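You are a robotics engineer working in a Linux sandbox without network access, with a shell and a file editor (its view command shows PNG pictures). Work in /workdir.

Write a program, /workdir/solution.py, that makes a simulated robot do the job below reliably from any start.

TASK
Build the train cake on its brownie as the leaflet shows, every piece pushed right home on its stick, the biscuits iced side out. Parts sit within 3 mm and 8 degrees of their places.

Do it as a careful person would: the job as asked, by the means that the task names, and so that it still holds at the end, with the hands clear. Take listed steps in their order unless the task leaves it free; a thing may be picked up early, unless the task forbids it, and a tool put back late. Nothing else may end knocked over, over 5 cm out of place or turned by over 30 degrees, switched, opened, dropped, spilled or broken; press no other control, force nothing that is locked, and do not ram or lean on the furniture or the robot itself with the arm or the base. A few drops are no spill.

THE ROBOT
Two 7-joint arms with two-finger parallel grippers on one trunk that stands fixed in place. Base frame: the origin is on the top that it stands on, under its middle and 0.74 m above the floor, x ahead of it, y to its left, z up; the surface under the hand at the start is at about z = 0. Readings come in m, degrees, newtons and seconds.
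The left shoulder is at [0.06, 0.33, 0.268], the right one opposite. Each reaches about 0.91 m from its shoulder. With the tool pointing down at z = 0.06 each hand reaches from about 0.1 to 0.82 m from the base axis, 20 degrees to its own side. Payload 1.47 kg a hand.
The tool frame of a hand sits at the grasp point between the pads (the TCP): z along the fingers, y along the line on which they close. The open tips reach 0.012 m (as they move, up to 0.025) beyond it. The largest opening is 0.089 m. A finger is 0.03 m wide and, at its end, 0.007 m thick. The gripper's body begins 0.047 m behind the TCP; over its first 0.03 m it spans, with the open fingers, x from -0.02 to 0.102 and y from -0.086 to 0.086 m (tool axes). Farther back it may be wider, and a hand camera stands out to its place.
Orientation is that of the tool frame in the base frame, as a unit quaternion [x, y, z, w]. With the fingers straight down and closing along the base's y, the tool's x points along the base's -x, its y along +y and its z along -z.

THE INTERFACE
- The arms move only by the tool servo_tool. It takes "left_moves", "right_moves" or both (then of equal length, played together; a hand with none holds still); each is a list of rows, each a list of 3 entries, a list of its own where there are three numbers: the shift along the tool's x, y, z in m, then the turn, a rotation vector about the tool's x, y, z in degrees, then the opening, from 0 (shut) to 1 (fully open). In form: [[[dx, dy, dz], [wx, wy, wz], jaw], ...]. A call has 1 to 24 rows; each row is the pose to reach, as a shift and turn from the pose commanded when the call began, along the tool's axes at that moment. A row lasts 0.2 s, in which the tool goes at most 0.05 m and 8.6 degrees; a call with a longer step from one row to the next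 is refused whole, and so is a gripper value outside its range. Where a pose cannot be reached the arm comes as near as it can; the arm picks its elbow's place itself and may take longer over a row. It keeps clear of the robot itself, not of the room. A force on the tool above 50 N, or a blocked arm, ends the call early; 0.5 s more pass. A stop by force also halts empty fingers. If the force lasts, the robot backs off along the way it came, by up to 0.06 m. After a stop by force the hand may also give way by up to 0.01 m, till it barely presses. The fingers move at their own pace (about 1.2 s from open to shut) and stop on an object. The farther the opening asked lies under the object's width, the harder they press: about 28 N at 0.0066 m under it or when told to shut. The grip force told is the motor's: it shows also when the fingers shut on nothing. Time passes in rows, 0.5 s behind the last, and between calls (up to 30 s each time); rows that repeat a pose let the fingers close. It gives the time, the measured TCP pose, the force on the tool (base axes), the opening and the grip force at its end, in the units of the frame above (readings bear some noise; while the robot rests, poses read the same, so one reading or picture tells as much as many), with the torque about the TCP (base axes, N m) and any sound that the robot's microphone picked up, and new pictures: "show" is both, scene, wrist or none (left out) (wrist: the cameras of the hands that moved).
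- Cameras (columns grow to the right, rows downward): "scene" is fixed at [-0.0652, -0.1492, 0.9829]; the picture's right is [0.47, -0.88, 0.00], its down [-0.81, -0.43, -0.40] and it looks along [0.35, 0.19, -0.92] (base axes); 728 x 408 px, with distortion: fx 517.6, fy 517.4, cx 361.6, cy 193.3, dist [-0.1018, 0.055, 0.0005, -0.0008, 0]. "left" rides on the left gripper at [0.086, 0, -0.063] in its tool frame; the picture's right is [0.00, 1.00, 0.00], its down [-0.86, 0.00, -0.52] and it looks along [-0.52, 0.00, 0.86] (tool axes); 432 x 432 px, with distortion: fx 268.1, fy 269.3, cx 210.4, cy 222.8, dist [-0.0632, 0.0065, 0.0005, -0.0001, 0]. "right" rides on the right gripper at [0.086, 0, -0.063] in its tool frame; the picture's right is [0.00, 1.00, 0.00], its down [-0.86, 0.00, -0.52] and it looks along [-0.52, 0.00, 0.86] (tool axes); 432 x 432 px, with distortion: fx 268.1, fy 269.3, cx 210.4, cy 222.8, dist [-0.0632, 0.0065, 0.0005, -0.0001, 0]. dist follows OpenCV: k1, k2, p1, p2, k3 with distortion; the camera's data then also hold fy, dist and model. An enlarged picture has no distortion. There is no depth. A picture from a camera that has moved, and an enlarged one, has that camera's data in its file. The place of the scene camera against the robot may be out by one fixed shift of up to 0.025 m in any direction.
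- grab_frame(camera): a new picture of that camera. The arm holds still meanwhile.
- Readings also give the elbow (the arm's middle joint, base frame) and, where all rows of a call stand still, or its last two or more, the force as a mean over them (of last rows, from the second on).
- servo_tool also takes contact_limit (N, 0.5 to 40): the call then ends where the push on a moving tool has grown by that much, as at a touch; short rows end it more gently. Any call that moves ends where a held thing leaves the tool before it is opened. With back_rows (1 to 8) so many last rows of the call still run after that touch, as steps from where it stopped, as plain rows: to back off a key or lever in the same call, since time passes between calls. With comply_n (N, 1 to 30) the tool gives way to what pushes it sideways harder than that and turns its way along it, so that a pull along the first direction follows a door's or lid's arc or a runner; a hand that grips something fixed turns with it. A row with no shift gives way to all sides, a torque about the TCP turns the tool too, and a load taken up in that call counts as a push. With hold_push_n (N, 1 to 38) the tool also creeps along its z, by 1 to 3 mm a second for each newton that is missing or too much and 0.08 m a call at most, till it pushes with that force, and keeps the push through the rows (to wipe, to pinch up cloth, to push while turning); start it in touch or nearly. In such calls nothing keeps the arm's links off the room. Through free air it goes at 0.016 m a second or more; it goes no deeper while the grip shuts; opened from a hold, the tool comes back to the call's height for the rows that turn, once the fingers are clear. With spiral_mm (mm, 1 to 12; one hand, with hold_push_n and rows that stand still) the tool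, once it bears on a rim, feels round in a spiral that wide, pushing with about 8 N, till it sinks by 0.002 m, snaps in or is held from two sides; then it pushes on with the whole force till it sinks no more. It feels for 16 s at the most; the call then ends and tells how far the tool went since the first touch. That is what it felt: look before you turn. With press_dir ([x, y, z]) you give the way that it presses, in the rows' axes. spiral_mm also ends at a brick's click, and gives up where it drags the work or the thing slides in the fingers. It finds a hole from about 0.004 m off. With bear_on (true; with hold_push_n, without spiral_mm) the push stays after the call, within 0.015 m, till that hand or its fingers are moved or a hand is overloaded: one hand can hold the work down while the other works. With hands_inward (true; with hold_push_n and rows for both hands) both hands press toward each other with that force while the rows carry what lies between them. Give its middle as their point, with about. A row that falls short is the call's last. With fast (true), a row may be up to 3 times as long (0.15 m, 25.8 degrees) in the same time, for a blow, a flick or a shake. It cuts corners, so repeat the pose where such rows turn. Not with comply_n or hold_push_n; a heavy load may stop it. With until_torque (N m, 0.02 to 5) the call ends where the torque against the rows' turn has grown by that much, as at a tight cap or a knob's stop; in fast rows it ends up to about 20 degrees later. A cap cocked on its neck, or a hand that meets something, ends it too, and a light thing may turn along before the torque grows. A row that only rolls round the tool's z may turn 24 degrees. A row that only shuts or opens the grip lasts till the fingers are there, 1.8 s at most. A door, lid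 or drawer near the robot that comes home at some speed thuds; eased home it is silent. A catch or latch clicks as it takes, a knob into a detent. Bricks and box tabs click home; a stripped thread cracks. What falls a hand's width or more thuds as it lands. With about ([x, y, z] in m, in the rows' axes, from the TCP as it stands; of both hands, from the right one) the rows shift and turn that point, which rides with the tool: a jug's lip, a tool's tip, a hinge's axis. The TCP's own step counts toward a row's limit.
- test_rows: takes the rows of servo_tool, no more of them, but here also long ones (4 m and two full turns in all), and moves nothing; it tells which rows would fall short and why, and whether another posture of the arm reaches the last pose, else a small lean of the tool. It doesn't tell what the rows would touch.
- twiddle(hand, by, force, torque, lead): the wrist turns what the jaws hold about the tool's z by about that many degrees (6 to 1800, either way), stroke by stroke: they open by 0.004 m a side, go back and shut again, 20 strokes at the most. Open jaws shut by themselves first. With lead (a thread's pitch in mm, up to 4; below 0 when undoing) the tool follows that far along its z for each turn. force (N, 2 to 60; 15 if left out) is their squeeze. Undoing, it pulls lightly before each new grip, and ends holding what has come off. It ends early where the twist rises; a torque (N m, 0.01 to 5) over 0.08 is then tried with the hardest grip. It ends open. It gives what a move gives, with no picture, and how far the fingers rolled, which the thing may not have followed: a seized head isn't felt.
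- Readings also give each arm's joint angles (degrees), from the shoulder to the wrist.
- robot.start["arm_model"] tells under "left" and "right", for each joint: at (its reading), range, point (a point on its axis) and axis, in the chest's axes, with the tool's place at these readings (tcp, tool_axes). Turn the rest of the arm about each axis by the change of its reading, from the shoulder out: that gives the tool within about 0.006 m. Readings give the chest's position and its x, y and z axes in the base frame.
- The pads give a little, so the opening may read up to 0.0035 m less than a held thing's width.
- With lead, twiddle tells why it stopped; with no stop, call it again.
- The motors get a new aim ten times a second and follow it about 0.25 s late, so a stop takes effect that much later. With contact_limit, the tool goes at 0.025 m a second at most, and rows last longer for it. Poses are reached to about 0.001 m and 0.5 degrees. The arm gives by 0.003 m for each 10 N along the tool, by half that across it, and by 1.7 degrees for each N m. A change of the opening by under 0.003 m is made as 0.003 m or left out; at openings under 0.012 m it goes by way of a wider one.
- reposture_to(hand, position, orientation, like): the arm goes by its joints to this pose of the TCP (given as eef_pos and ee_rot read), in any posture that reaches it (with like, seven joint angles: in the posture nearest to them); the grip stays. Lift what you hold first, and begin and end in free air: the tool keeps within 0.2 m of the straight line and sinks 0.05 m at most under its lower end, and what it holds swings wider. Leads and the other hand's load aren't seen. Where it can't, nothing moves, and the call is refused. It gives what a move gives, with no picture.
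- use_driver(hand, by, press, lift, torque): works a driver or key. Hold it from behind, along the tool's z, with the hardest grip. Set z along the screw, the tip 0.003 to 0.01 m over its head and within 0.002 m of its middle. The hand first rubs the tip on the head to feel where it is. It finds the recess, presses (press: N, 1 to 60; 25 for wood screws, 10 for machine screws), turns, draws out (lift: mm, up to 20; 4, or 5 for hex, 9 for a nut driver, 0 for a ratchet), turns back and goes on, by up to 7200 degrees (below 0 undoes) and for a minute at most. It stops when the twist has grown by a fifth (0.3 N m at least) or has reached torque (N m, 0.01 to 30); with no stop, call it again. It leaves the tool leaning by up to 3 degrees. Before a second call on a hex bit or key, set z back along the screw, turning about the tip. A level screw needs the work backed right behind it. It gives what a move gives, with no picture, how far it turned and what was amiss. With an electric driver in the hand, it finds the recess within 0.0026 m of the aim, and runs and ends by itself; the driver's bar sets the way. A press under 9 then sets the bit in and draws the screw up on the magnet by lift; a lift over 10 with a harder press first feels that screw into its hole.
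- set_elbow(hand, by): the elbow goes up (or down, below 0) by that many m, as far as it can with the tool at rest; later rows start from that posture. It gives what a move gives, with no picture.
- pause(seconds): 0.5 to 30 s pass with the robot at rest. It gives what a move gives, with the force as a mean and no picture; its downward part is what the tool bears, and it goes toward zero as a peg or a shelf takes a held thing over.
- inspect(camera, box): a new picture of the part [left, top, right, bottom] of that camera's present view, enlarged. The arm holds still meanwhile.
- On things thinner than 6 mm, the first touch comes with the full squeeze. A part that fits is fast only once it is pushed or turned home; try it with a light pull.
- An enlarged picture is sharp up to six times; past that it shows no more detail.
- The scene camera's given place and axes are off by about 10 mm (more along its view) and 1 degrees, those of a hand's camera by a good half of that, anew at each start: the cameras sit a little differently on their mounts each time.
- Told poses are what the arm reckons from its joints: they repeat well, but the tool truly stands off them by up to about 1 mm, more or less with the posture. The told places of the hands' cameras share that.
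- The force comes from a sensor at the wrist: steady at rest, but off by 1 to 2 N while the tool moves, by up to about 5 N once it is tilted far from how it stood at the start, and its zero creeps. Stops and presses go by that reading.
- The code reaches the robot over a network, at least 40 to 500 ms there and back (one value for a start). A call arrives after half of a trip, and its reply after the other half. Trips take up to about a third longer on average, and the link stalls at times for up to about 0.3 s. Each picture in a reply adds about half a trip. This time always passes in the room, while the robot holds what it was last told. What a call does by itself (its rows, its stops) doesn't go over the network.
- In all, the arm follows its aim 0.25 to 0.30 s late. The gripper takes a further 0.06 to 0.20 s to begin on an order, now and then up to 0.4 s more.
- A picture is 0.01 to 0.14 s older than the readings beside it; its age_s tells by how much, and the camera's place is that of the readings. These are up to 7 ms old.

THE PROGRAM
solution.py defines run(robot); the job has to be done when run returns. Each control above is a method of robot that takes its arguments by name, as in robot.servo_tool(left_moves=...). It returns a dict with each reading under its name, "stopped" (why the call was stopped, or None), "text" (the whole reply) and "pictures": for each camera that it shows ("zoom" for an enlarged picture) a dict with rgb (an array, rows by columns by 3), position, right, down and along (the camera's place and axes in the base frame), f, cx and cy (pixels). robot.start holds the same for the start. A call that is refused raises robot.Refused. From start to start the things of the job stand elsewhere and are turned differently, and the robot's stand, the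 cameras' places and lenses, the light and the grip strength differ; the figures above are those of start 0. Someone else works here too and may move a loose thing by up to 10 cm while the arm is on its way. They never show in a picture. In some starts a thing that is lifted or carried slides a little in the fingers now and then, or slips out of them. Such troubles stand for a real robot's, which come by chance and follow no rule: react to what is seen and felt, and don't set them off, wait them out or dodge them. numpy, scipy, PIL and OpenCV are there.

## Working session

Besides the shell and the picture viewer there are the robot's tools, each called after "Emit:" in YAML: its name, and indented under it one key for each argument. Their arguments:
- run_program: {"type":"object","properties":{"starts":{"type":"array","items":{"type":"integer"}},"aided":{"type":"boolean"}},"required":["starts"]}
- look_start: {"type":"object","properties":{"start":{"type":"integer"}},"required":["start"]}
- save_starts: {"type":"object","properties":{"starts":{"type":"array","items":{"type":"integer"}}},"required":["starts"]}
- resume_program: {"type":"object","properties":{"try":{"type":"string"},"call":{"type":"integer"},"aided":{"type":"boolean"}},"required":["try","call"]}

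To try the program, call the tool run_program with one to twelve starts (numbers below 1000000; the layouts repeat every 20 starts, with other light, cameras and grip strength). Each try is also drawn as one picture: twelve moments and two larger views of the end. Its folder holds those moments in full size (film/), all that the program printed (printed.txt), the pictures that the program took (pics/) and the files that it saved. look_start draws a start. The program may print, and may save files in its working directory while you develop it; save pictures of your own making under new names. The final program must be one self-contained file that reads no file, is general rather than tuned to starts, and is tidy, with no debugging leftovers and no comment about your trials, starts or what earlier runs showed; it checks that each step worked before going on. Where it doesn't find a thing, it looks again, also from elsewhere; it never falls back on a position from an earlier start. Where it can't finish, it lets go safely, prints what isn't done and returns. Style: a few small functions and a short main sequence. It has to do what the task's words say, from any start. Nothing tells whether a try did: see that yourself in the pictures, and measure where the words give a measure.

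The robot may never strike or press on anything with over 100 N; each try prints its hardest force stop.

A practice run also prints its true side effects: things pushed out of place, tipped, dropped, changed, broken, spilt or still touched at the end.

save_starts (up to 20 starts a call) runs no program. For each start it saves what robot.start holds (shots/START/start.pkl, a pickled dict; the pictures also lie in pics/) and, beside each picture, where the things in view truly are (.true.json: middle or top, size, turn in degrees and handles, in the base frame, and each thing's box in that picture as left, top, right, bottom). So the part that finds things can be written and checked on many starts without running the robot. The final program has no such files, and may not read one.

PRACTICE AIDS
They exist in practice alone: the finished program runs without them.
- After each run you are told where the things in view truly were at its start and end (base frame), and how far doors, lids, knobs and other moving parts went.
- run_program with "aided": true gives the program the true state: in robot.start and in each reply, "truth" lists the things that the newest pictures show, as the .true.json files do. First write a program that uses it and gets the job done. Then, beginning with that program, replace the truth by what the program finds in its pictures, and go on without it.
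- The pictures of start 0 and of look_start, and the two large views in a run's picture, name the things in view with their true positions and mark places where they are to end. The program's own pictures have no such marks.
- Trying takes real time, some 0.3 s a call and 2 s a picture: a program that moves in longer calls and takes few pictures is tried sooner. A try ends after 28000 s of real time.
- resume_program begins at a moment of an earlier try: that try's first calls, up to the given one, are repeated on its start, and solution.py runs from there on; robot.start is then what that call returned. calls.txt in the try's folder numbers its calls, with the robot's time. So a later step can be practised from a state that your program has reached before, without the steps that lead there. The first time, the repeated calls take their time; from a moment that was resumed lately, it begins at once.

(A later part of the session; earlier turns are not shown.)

```bash
cd /workdir && cat src/f_plan.py
```

```text
# ---------------------------------------------------------------- choosing how to hold a piece

Plan = collections.namedtuple('Plan', 'arm grasp places')


class Stop:
    """Where a piece is taken or left: poses that are equally good, and the straight way out along an axis.

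    The fingers open there by gap (mm), and may reach under the piece by so many mm. A piece that is in the hand
    already has its grasp, and is allowed some slack.
    """

    def __init__(self, scene, piece, places, gap, under, axis=EZ, travel=0):
        holder = scene.holder(piece)
        self.arms, self.slack = ([holder], 2 * MM) if holder else (scene.arms, 0)
        self.grasps = [Grasp(inv(holder.held), holder.width, 0)] if holder else piece.kind.grasps
        self.piece, self.places, self.obstacles = piece, np.array(places), scene.others(piece)
        self.gap, self.axis, self.travel = gap * MM, axis, travel * MM
        self.poses = self.places @ np.array([grasp.T for grasp in self.grasps])[:, None]
        self.crowds = np.full(self.poses.shape[:2], -1.0)
        floors = (self.places[:, 2, :3] @ piece.at(LEVEL).points.T).min(1) - under * MM + self.places[:, 2, 3]
        tips = np.array([[[x, y * grasp.width / MM, finger_reach(grasp.width / MM)] for x in (-15, 15) for y in (-0.5, 0.5)]
                         for grasp in self.grasps]) * MM
        lowest = np.einsum('gpi,gti->gpt', self.poses[..., 2, :3], tips).min(2) + self.poses[..., 2, 3]
        self.crowds[lowest < floors - self.slack] = np.inf

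    def path(self, T):
        """The tool's poses: clear of the stick with the piece, clear of the piece without it, and at the place."""
        return pose(self.axis * (self.travel + 5 * MM)) @ T, T @ shift(0, 0, -45), T

    def crowding(self, g, p):
        """A cost for how near the hand comes to other things on its ways in and out; infinite if it touches."""
        out, back, T = self.path(self.poses[g, p])
        width = self.grasps[g].width
        empty, shut = hand_points(width + self.gap), hand_points(width - 2 * MM * self.piece.kind.soft)
        sliding = [T @ shift(0, 0, -mm) for mm in (9, 18, 30)]
        if not self.slack and clearance([T] + sliding, empty, [self.piece.at(self.places[p])], enough=MM) <= 0:
            return np.inf
        least = np.inf
        for bulk, poses in ((empty, [T]), (shut, [T]), (empty, sliding + [lifted(back, h) for h in (0, 0.04, 0.1)]),
                            (shut, [lifted(out, h) for h in (0, 0.012, 0.03, 0.06, 0.11)])):
            least = min(least, clearance(poses, bulk, self.obstacles, enough=8 * MM, fatal=-self.slack))
            if least < -self.slack:
                return np.inf
        return 3 * np.exp(-least / (1.5 * MM)) + 8 * self.blind(T, self.places[p])

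    def blind(self, T, place):
        """Whether other things hide from the camera the hole that a piece's own stick goes into."""
        eye, hole = apply(T, CAMERA), apply(place, self.travel * EZ + np.array([[15, 0, -16], [-15, 0, -16]]) * MM)
        return self.piece.kind.pegged and self.travel > 0 and any(
            thing.cast(eye, hole - eye)[0].min() < 1 for thing in self.obstacles)


def choose(scene, *stops):
    """The easiest arm and grasp that serve at all stops, with the piece's place at each; None if there is none."""
    arms, grasps_ = stops[0].arms, stops[0].grasps
    base, reached, strains = np.array([grasp.cost for grasp in grasps_]), set(), None
    for _ in range(7000):
        strains = strains or [np.array([arm.strain(stop.poses) for arm in arms]) for stop in stops]
        costs = [strain + np.maximum(stop.crowds, 0) for strain, stop in zip(strains, stops)]
        totals = base + sum(cost.min(2) for cost in costs)
        a, g = np.unravel_index(totals.argmin(), totals.shape)
        if totals[a, g] == np.inf:
            break
        picks = [(stop, cost[a, g].argmin()) for stop, cost in zip(stops, costs)]
        unseen = [(stop, p) for stop, p in picks if stop.crowds[g, p] < 0]
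        untried = [(stop, p) for stop, p in picks if (a, g, stop, p) not in reached]
        if unseen:
            stop, p = unseen[-1]
            stop.crowds[g, p] = stop.crowding(g, p)
        elif untried:
            stop, p = untried[-1]
            out, back, T = stop.path(stop.poses[g, p])
            if scene.reaches(arms[a], lifted(out, 0.03), out, back, T):
                reached.add((a, g, stop, p))
            else:
                note('  refused', arms[a].side, T)
                strains = None
        else:
            note('plan', arms[a].side, totals[a, g], 'grasp', base[g], 'strain', [s[a, g, p] for s, (_, p) in zip(strains, picks)],
                 'crowd', [stop.crowds[g, p] for stop, p in picks], 'checks', _, *[stop.poses[g, p] for stop, p in picks])
            return Plan(arms[a], grasps_[g], [stop.places[p] for stop, p in picks])
    note('no plan', len(stops), _)
    return None


def taking(scene, piece):
    """The piece where it lies. A flat one that seems to be sunk a little into the ground is set on top."""
    points = piece.points
    sunk = -clearance([LEVEL], (points, np.zeros(len(points))), scene.others(piece), 0, -3 * MM)
    raised = sunk if sunk < 3 * MM and np.ptp(points[:, 2]) < 16 * MM else 0
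    return Stop(scene, piece, piece.kind.alike(lifted(piece.T, raised)), 11, 0)


def seating(scene, piece, step, short=0):
    """The piece on its stick, so many mm short of its seat."""
    seat = step.base(scene).T @ step.seat @ shift(0, 0, short)
    stop = Stop(scene, piece, piece.kind.alike(seat), 6, 30, seat[:3, 2], step.travel - short)
    stop.crowds[[grasp.cost >= TURNING for grasp in stop.grasps]] = np.inf
    return stop


def roomy_spots(scene, piece):
    """Three new level spots for a piece, on the boards or the bare table, with much room round them."""
    def room(free):
        return cv2.distanceTransform(np.pad(free, 1).astype(np.uint8), cv2.DIST_L2, 5)[1:-1, 1:-1] * step

    step, eye, spots = 5 * MM, np.array([0.35, 0, 50]), [piece.centre]
    floor = np.stack(np.meshgrid(np.arange(0.2, 0.56, step), np.arange(-0.52, 0.52, step), [0]), -1)[:, :, 0]
    depths = [thing.cast(eye, floor.reshape(-1, 3) - eye)[0] for thing in scene.others(piece)]
    heights = np.maximum(1 - np.min(depths, axis=0), 0).reshape(floor.shape[:2]) * eye[2]
    floor[..., 2] = (heights > 4 * MM) * 8 * MM
    level = np.maximum(room(heights < 4 * MM), room(abs(heights - 8 * MM) < 3 * MM)) > piece.shape.radius
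    clear = np.minimum(room(heights < 11 * MM), 0.08)
    lane = np.where(floor[..., 1] > 0, np.roll(clear, -20, 0), np.roll(clear, 20, 0))  # for a hand that leans outward
    merit = level * (clear + piece.kind.pegged * np.minimum(lane, clear)) - 0.06 * np.linalg.norm(floor - piece.centre, axis=2)
    for _ in range(3):
        merit[np.linalg.norm(floor - spots[-1], axis=2) < 0.05] = -1
        spots.append(floor.reshape(-1, 3)[merit.argmax()])
    return spots[1:]


def laying(scene, piece, rest, yaws):
    """The piece just above a roomy spot, to rest there in that way, at one of the yaws (90 is outward)."""
    rest = pose([0, 0, 6 * MM - piece.at(rest).points[:, 2].min()] - piece.at(rest).centre * [1, 1, 0]) @ rest
    places = [T for spot in roomy_spots(scene, piece) for yaw in yaws
              for T in piece.kind.alike(pose(spot) @ turn(EZ, np.sign(spot[1] + 1e-9) * yaw) @ rest, 180)]
    return Stop(scene, piece, places, 6, 6)


def choose_laying(scene, piece, *before):
    """A plan that ends with the piece laid down: in its usual way and with its top outward, if it can be."""
    ways = itertools.product(piece.kind.rests, ([90], [60, 120], [-90, -60, -120]))
    return next(filter(None, (choose(scene, *before, laying(scene, piece, *way)) for way in ways)), None)


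def pushes(scene, piece):
    """Level shifts that a piece is free to make, those toward a roomy spot first."""
    points, spots = piece.points[::3] + 3 * MM * EZ, roomy_spots(scene, piece) - piece.centre
    shifts = [turn(EZ, angle)[:3, 0] * 45 * MM for angle in range(0, 360, 15)]
    free = [push for push in shifts
            if clearance(between(LEVEL, pose(push), 0.008), (points, 0 * points[:, 0]), scene.others(piece)) > 0]
    return sorted(free, key=lambda push: np.linalg.norm(spots - push, axis=1).min())


def choose_push(scene, piece):
    """An arm, its way with the fingers shut, from above down behind a piece and on, and the piece's shift; or None."""
    shut, points = hand_points(0), piece.points
    for push in pushes(scene, piece):
        ahead, options = unit(push), []
        for arm, azimuth, tilt, aside in itertools.product(scene.arms, range(0, 360, 90), (0, 25, -25), (0, 7, -7)):
            T = hand_pose(0, np.degrees(np.arctan2(ahead[1], ahead[0])) + azimuth, tilt)
            hand = apply(T, shut[0])
            tips = hand[hand[:, 2] < hand[:, 2].min() + np.ptp(points[:, 2])]
            T = pose(piece.heart - tips.mean(0) + np.cross(EZ, ahead) * aside * MM) @ T
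            tips += T[:3, 3]
            T = pose(ahead * ((points @ ahead).min() - (tips @ ahead).max() - 5 * MM)) @ T
            T = lifted(T, points[:, 2].min() + 4 * MM - tips[:, 2].min())
            options.append((arm.strain(T) + abs(aside), arm, [lifted(T, 0.1), T, pose(push + ahead * 5 * MM) @ T]))
        for strain, arm, way in sorted(options, key=lambda option: option[0]):
            down, along = between(*way[:2], 0.02), between(*way[1:], 0.01)
            if (strain < np.inf and clearance(down, shut, scene.others()) > 0
                    and clearance(along, shut, scene.others(piece)) > 0 and scene.reaches(arm, *way)):
                return arm, way, push
    return None
```

```bash
cd /workdir && cat src/d_arm.py src/e_scene.py
```

```text
# ---------------------------------------------------------------- the arms

class Trouble(Exception):
    """A step did not go as planned."""


class Moved(Trouble):
    """A thing is no longer where it was seen."""


def hand_pose(position, azimuth, tilt=0):
    """Fingers down, the camera on the side of the azimuth, the hand leaning toward it by tilt."""
    return pose(position) @ turn(EZ, azimuth) @ turn(EY, tilt) @ turn(EX, 180)


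def between(A, B, step):
    """Poses on the straight way from A to B, close enough together to be rows."""
    distance, degrees = apart(A, B)
    n = int(max(distance / step, degrees / 8)) + 1
    spin = rotvec(A[:3, :3].T @ B[:3, :3])
    return [pose(A[:3, 3] + (B - A)[:3, 3] * t, A[:3, :3] @ Rotation.from_rotvec(spin * t).as_matrix())
            for t in np.arange(1, n + 1) / n]


class Arm:
    """One arm with its camera. It may carry a load: a thing, held at a pose in the tool's frame."""

    def __init__(self, robot, side):
        self.robot, self.side, self.read = robot, side, robot.start
        self.column = np.array(robot.start['arm_model'][side]['point'][0]) * [1, 1, 0]
        self.sign = np.sign(self.column[1])
        self.aim, self.jaw = self.T, float(self.get('opening'))
        self.lens = robot.start['pictures'][side]
        self.mount = pose(CAMERA, (inv(self.T) @ camera_pose(self.lens))[:3, :3])
        self.eye, self.balance, self.biases = np.eye(4), None, []
        self.load, self.held, self.width, self.refused = None, None, None, []
        self.parking = hand_pose(self.column + [0.15, self.sign * 0.32, 0.3], self.sign * 60)

    def call(self, control, **arguments):
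        try:
            return getattr(self.robot, control)(**arguments)
        except self.robot.Refused as refusal:
            raise Trouble(str(refusal))

    def get(self, name):
        return np.array(self.read[f'{self.side}_{name}'])

    @property
    def T(self):
        return pose(self.get('eef_pos'), Rotation.from_quat(self.get('ee_rot')).as_matrix())

    def gripping(self):
        """Whether the fingers press on something. A light grip may not show in every reading."""
        for _ in range(4):
            if self.get('grasp_force') > 0.6:
                return True
            self.rest()
        return False

    def steady_grip(self):
        """Waits till the fingers stand still, and gives their mean force then."""
        readings = []
        while len(readings) < 12 and (len(readings) < 4 or np.ptp(readings[-4:], axis=0)[0] > 0.5 * MM):
            self.rest()
            readings.append((self.get('opening'), self.get('grasp_force')))
        note('  grip', self.jaw * 1e3, *['%.1f/%.1f' % (a * 1e3, b) for a, b in readings])
        return np.mean(readings[-4:], axis=0)[1]

    def bulk(self):
        """Points on the hand and its load in the tool's frame, with their margins."""
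        points, margins = hand_points(self.jaw)
        if self.load is None:
            return points, margins
        extra = self.load.at(self.held).points[::4]
        return np.r_[points, extra], np.r_[margins, np.full(len(extra), MM)]

    def strain(self, poses):
        """A rough measure of how awkward each tool pose is for this arm; infinite where it is of no use."""
        x, z, position = poses[..., :3, 0], poses[..., :3, 2], poses[..., :3, 3]
        lean = np.degrees(np.arccos(np.clip(-z[..., 2], -1, 1)))
        out = (position - 0.247 * z - self.column)[..., :2]
        side = (x + x[..., 2:] * (z - EZ) / (1.001 - z[..., 2:]))[..., :2]
        roll = np.degrees(np.arccos(np.clip((unit(side) * unit(out)).sum(-1), -1, 1)))
        out = np.linalg.norm(out, axis=-1)
        strain = (lean / 25) ** 2 + (roll / 125) ** 6 + (np.maximum(0.21 - out, 0) / 0.019) ** 2 + (out / 0.6) ** 4
        berth = np.linalg.norm((position - self.column * [1, -1, 1])[..., :2], axis=-1)
        strain += (np.maximum(0.27 - berth, 0) / 0.025) ** 2
        useless = (lean > 72) | (roll > 165) | (out < 0.17) | (out > 0.72) | (berth < 0.2)
        for T in self.refused:
            useless |= (np.linalg.norm(position - T[:3, 3], axis=-1) < 0.025) & (x @ T[:3, 0] + z @ T[:3, 2] > 1.985)
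        return np.where(useless, np.inf, strain)

    def bearing(self, position):
        x, y, _ = position - self.column
        return turn(EZ, np.degrees(np.arctan2(y, x)))

    def wrist(self, T):
        """The tool's lean and roll as seen from the arm's column; the last joint ends at a half turn of roll."""
        axes = (self.bearing(T[:3, 3]).T @ T)[:3, :3]
        lean = unit(np.cross(-EZ, axes[:, 2])) * np.arccos(np.clip(-axes[2, 2], -1, 1))
        x, y, _ = Rotation.from_rotvec(-lean).apply(axes[:, 0])
        return np.append(lean, np.degrees(np.arctan2(y, x)))

    def route(self, B, height):
        """Up, across at that height, and down to B, keeping off the arm's own column and the end of its last joint."""
        ends = np.array([np.r_[T[:2, 3] - self.column[:2], max(T[2, 3], height), self.wrist(T)] for T in (self.aim, B)])
        ends[0, 6] += 360 * round((self.sign * self.get('joint angles')[6] - ends[0, 6]) / 360)
        nearest = min(0.3, *np.hypot(ends[:, 0], ends[:, 1]))
        way = []
        for q in np.linspace(*ends, 7):
            q[:2] *= max(1, nearest / np.hypot(*q[:2]))
            lean = pose(0, Rotation.from_rotvec(q[3:6]).as_matrix())
            way.append(pose(self.column + q[:3]) @ self.bearing(self.column + q[:3]) @ lean @ hand_pose(0, q[6]))
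        return way + [B]

    def rows(self, way):
        rows, last = [], np.zeros(3)
        for S in inv(self.aim) @ np.array(way):
            spin = np.degrees(rotvec(S[:3, :3]))
            last = min(spin, spin - 360 * unit(spin), key=lambda same: np.linalg.norm(same - last))
            rows.append([S[:3, 3].tolist(), last.tolist(), min(self.jaw / FULL_OPENING, 1)])
        return {f'{self.side}_moves': rows}

    def reaches(self, way):
        return 'fall short' not in self.call('test_rows', **self.rows(way))['text']

    def send(self, poses, **options):
        self.read = self.call('servo_tool', **self.rows(poses), **options)
        stopped = self.read['stopped'] or (None if within(self.T, poses[-1], 8, 4) else 'the arm fell short')
        self.aim = self.T if stopped else poses[-1]
        if self.load:
            self.load.T = self.T @ self.held
        return stopped

    def move(self, *way, step=None, **options):
        """Goes through the poses and comes to rest. A soft load that only seems to have left is carried on."""
        step = step or (0.025 if self.load else 0.04)
        poses = [T for A, B in zip((self.aim,) + way, way) for T in between(A, B, step)] + [way[-1]] * 2
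        for _ in range(len(poses) + 5):
            part, poses = poses[:24], poses[24:]
            stopped = self.send(part, **options)
            if stopped and 'left the tool' in stopped and (self.load is None or self.gripping()):
                poses = part[np.argmin([np.dot(apart(self.T, T), (400, 1)) for T in part]):] + poses
            elif stopped or not poses:
                break
        if stopped:
            self.refused += [way[-1]] * any(word in stopped for word in ('fell short', 'passed its limit', 'blocked'))
            raise Trouble(stopped)

    def set_jaw(self, opening):
        self.jaw = min(opening, FULL_OPENING)
        self.send([self.aim])

    def rest(self):
        self.read = self.call('pause', seconds=0.5)

    def look(self, thing=None):
        """A view from the hand's camera; if a thing is given, enlarged round it."""
        if thing is None:
            picture = self.call('grab_frame', camera=self.side)['pictures'][self.side]
        else:
            size, f = self.lens['rgb'].shape[0], self.lens['f']
            x, y, depth = apply(inv(self.T @ self.mount @ self.eye), thing.centre)
            half = int(np.clip(f * (thing.shape.radius + 0.015) / depth, size / 10, size / 2))
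            u, v = np.clip([self.lens['cx'] + f * x / depth, self.lens['cy'] + f * y / depth], half, size - half)
            box = [int(u) - half, int(v) - half, int(u) + half, int(v) + half]
            picture = self.call('inspect', camera=self.side, box=box)['pictures']['zoom']
        if self.balance is None:
            self.balance = white_balance(picture)
        hand = [Thing(hand_shape(float(self.get('opening'))), self.T)]
        if self.load not in (None, thing):
            hand.append(self.load.at(self.load.T))
        self.biases.append(picture['position'] - apply(self.T, CAMERA))  # the camera's told place against the tool's
        picture = dict(picture, position=picture['position'] - np.median(self.biases, axis=0))
        return View(picture, self.eye, self.balance, hand)

    def viewpoint(self, target, azimuth, tilt, distance):
        """The tool pose that shows the target in the part of the picture which the fingers leave free."""
        T = hand_pose(0, azimuth, tilt)
        return pose(target - apply(T @ self.mount, unit(np.array([0, -0.23, 1])) * distance)) @ T


# ---------------------------------------------------------------- what stands where

SURE, CLEAR = 0.42, 0.6  # the merits from which a find is believed, and from which no better one is looked for


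def clearance(poses, bulk, things, enough=0.03, fatal=0):
    """How near (m, between fatal and enough) the bulk comes to the table and the things at these tool poses."""
    poses, (points, margins) = np.array(poses), bulk
    points = (points @ poses[:, :3, :3].transpose(0, 2, 1) + poses[:, None, :3, 3]).reshape(-1, 3)
    margins = np.tile(margins, len(poses))
    least, squares = min(enough, (points[:, 2] - margins).min()), (points * points).sum(1)
    for thing in things:
        shape, centre = thing.shape, thing.centre
        near = np.flatnonzero(squares - 2 * points @ centre + centre @ centre < (shape.radius + margins + least) ** 2)
        local = apply(inv(thing.T), points[near])
        inside = (abs(local - shape.centre) - (shape.high - shape.low) / 2).max(1) < margins[near] + least
        if least > fatal and inside.any():
            least = min(least, (shape.distance(local[inside]) - margins[near[inside]]).min())
    return least


class Scene:
    """The two arms and all things on the table. The train is the brownie, followed by the pieces on it."""

    def __init__(self, robot):
        self.arms = [Arm(robot, 'left'), Arm(robot, 'right')]
        self.wall = Thing(wall_shape(), shift(645, 0, 0))
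        self.fixed, self.loose, self.train = [Thing(stand_shape(), LEVEL), self.wall], [], []

    def others(self, *but):
        but += tuple(arm.load for arm in self.arms)
        return [thing for thing in self.train + self.loose + self.fixed if thing not in but]

    def holder(self, piece):
        return next((arm for arm in self.arms if arm.load is piece), None)

    def put(self, thing, T):
        """Notes a thing's place; the brownie takes its pieces along."""
        for piece in self.train[1:] if thing.kind is CHASSIS else []:
            piece.T = T @ inv(thing.T) @ piece.T
        thing.T = T

    def accept(self, thing, found, views):
        """Notes a find. A thing with a front is set the right way round, by the views and by what was known there."""
        T, front = found.T, thing.kind.front
        if front is not None:
            same = (T[:3, :3] @ front) @ (thing.T[:3, :3] @ front) * (apart(T, thing.T)[0] < 15 * MM)
            evidence = min(thing.evidence, 0.35) * same + right_way_round(found, views, self.others(thing))
            note('    evidence', thing.evidence, same, evidence)
            T, thing.evidence = T @ thing.kind.flips[int(evidence < 0)], abs(evidence)
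        self.put(thing, T)

    def way(self, arm, T):
        """A way for the hand to a pose, high enough to pass over everything."""
        bulk = arm.bulk()
        for height in (0.19, 0.22, 0.25, 0.28, 0.31, 0.34, 0.37):
            way = arm.route(T, height)
            lowest = min(apply(pose_, bulk[0])[:, 2].min() for pose_ in way[:-1])
            if lowest > 0.168 and clearance(way[1:-2], bulk, self.fixed[1:]) > 0.02:
                break
        return way

    def make_room(self, arm=None):
        """Parks all other arms."""
        for other in self.arms:
            if other is not arm and apart(other.aim, other.parking)[0] > 0.05:
                other.move(*self.way(other, other.parking))

    def rise(self, arm):
        """Lifts a hand over everything, slanting outward if the robot's own body is in the way."""
        for x, y in ((0, 0), (70, 0), (0, 70 * arm.sign), (70, 70 * arm.sign)):
            T = shift(x, y, max(0, 200 - arm.aim[2, 3] / MM)) @ arm.aim
            clear = x == y == 0 or clearance(between(arm.aim, T, 0.02), arm.bulk(), self.others()) > 0
            if clear and arm.reaches([T]):
                return arm.move(T)

    def reaches(self, arm, *poses):
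        self.make_room(arm)
        if arm.reaches(self.way(arm, poses[0]) + list(poses[1:])):
            return True
        arm.refused.append(poses[-1])
        return False

    def travel(self, arm, T):
        self.make_room(arm)
        arm.move(*self.way(arm, T))

    def glance(self, arm, target, azimuth, tilt, distance):
        """A view of the target from as near to that viewpoint as the arm gets."""
        with contextlib.suppress(Trouble):
            self.travel(arm, arm.viewpoint(np.array(target), arm.sign * azimuth, tilt, distance))
        return arm.look()

    def circle(self, target, distance, count, thing=None):
        """Brings a hand to a few viewpoints round the target, well apart, and yields its arm at each."""
        arms = [arm for arm in self.arms if arm.load] or sorted(self.arms, key=lambda arm: -arm.sign * target[1])
        taken, others = [], self.others(thing) if thing else []
        for arm in arms:
            poses = np.array([arm.viewpoint(target, azimuth, tilt, distance)
                              for azimuth in range(0, 360, 20) for tilt in (18, 0)])
            for strain, T in sorted(zip(arm.strain(poses) + [0, 3] * 18, poses), key=lambda option: option[0]):
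                eye = (T @ arm.mount)[:3, 3]
                ray = (target - eye)[None]
                if (len(taken) < count and strain < np.inf and all(unit(ray) @ other < 0.72 for other in taken)
                        and all(other.cast(eye, ray)[0] > 0.93 for other in others)
                        and clearance([T, lifted(T, 0.05)], arm.bulk(), self.others()) > 0.02 and self.reaches(arm, T)):
                    taken.append(unit(ray)[0])
                    self.travel(arm, T)
                    yield arm
            if len(taken) > 1:
                break

    def sweep(self):
        """Views of the whole table."""
        return [arm.look() for y in (0.42, 0.15, -0.15, -0.42) for x in (0.24, 0.45)
                for arm in self.circle(np.array([x, y, 0.02]), 0.37, 2)]

    def calibrate(self, arm):
        """Finds the brownie, and from several views of it how the camera truly sits on the hand."""
        for y in (0, 0.08, -0.08, 0.18, -0.18, 0):
            views = [self.glance(arm, [0.29, y, 0], 0, 5, 0.4)]
            brownie, merit = search_brownie(views, [])
            if merit < SURE:
                continue
            target = brownie.centre * [1, 1, 0.4]
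            views += [self.glance(arm, target, *angles, 0.32) for angles in ((-100, 5), (-45, -35), (10, 20), (75, 5))]
            brownie, _ = fit(brownie, views, [], (20, 20, 2, 0.5, 0.5, 10), (36, 30, 24, 18, 14, 10, 8, 6, 4, 3), calibrate=True)
            brownie = brownie.at(upright(refine(brownie, views, [])[0].T))
            brownie, quality = fit(brownie, views, [], (20, 20, 2, 0.5, 0.5, 10), (3, 2, 1.5, 1, 0.7), calibrate=True)
            note('calibrated', arm.side, quality, brownie, (inv(views[0].told) @ views[0].T)[:3, 3] * 1e3)
            if quality > 0.5:
                arm.eye, self.train = inv(views[0].told) @ views[0].T, [brownie]
                return views
        raise Trouble('the brownie is not to be seen')

    def survey(self, kinds):
        """Finds the brownie, the leaflet, the boards and all pieces."""
        views = []
        for arm in self.arms:
            views += self.calibrate(arm)
            views += [self.glance(arm, [x, arm.sign * y, 0], azimuth, 14, 0.37) for x, y, azimuth in
                      ((0.27, 0.19, 0), (0.38, 0.29, -90), (0.33, 0.36, -15), (0.38, 0.27, 80))]
        leaflet, merit = search(LEAFLET, views, self.others())
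        if merit < 0.33:
            views += [self.glance(self.arms[1], [0.48, y, 0.05], -20, -45, 0.4) for y in (0, -0.2)]
            leaflet, merit = search(LEAFLET, views, self.others())
        if merit > 0.33:
            sheet, _ = fit(Thing(leaflet_shape(3), leaflet.T), views, self.train, (10, 10, 2, 1, 1, 5), (12, 8, 5, 3, 2, 1))
            self.fixed.append(Thing(leaflet_shape(40), sheet.T))
            self.wall.T = pose([sheet.T[0, 3] + 0.21, 0, 0])
        note('leaflet', merit, leaflet)
        swept = False
        for kind in sorted(kinds, key=PLAINEST_FIRST.index):
            piece, merit = search(kind, views, self.others())
            if merit < SURE and not swept:
                views, swept = views + self.sweep(), True
                piece, merit = search(kind, views, self.others())
            note('found', kind.name, merit, piece)
            if piece is None:
                raise Trouble(f'no {kind.name} is to be seen')
            self.accept(piece, piece, facing(views, piece.centre, 8))
            if kind is LARGE:
                board, quality = find_board(piece, views, self.others() + [piece])
                self.fixed += [board] * int(quality > 0.25)
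                note('board', quality, board)
            self.loose.append(piece)

    def recheck(self, thing, views):
        """Corrects a thing's place from the views; tells whether it is there."""
        others = self.others(thing)
        found, merit = refine(thing, views, others)
        if merit < CLEAR and thing.kind is not CHASSIS:
            found, merit = max((found, merit), search(thing.kind, views, others, thing.heart[:2], (0.04, 0.04), CLEAR),
                               key=lambda find: find[1])
        note('  recheck', thing.kind.name, merit, found, thing)
        there = merit > SURE and not found.overlaps([other for other in self.loose if other is not thing])
        if there:
            self.accept(thing, found, views)
        return there

    def locate(self, thing):
        """Looks at a thing from nearby. If it is gone, looks round its last place, then over the whole table.

        Returns wide views of its surroundings.
        """
        phantoms, brownie = [], thing.kind is CHASSIS
        for attempt in range(4):
            pairs = [(arm.look(), arm.look(thing)) for arm in self.circle(thing.centre, 0.33 if brownie else 0.25, 3, thing)]
            if self.recheck(thing, [close for _, close in pairs]):
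                if thing.kind.front is not None and thing.evidence < 0.2:
                    self.accept(thing, thing, [arm.look(thing) for arm in self.circle(thing.centre, 0.25, 5, thing)])
                return [wide for wide, _ in pairs]
            phantoms += [thing.at(thing.T)] * (attempt > 0)
            others, middle = self.others(thing, *self.train * brownie) + phantoms, thing.centre
            views = self.sweep() if attempt == 1 else [arm.look() for arm in self.circle(middle, 0.38, 3)]
            found, merit = (search_brownie(views, others) if brownie else search(thing.kind, views, others)
                            if attempt == 1 else search(thing.kind, views, others, middle[:2], (0.18, 0.18)))
            note('  search', thing.kind.name, merit, found)
            if merit > 0.3:
                self.accept(thing, found, views)
        raise Trouble(f'the {thing.kind.name} is not to be seen')

    def confirm(self, thing, view):
        """A thing's place, slightly corrected from one view. Raises Moved if it should show there and doesn't."""
        others = self.others(thing)
        shown = view.shows(thing.points, others)
        if shown.mean() < 0.4 and shown.sum() < 300:
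            return thing.T
        found, quality = fit(thing, [view], others, (1.5, 1.5, 1, 1.5, 1.5, 2), (4, 3, 2, 1.2, 0.7))
        note('  confirm', thing.kind.name, quality, found, thing)
        if quality < (0.3 if apart(found.T, thing.T)[0] < 5 * MM else 0.75):
            dump(view, [found], others)
            raise Moved(f'the {thing.kind.name} has been moved')
        return found.T

    def locate_with_neighbours(self, piece):
        """Locates a piece, and any thing that should show near it but has been moved."""
        views = self.locate(piece)
        for thing in self.train[:1] + self.loose:
            view = max(views, key=lambda view: view.shows(thing.points[::7], self.others(thing)).mean())
            try:
                if np.linalg.norm(thing.centre - piece.centre) < thing.shape.radius + 0.2:
                    self.confirm(thing, view)
            except Moved:
                self.locate(thing)
```

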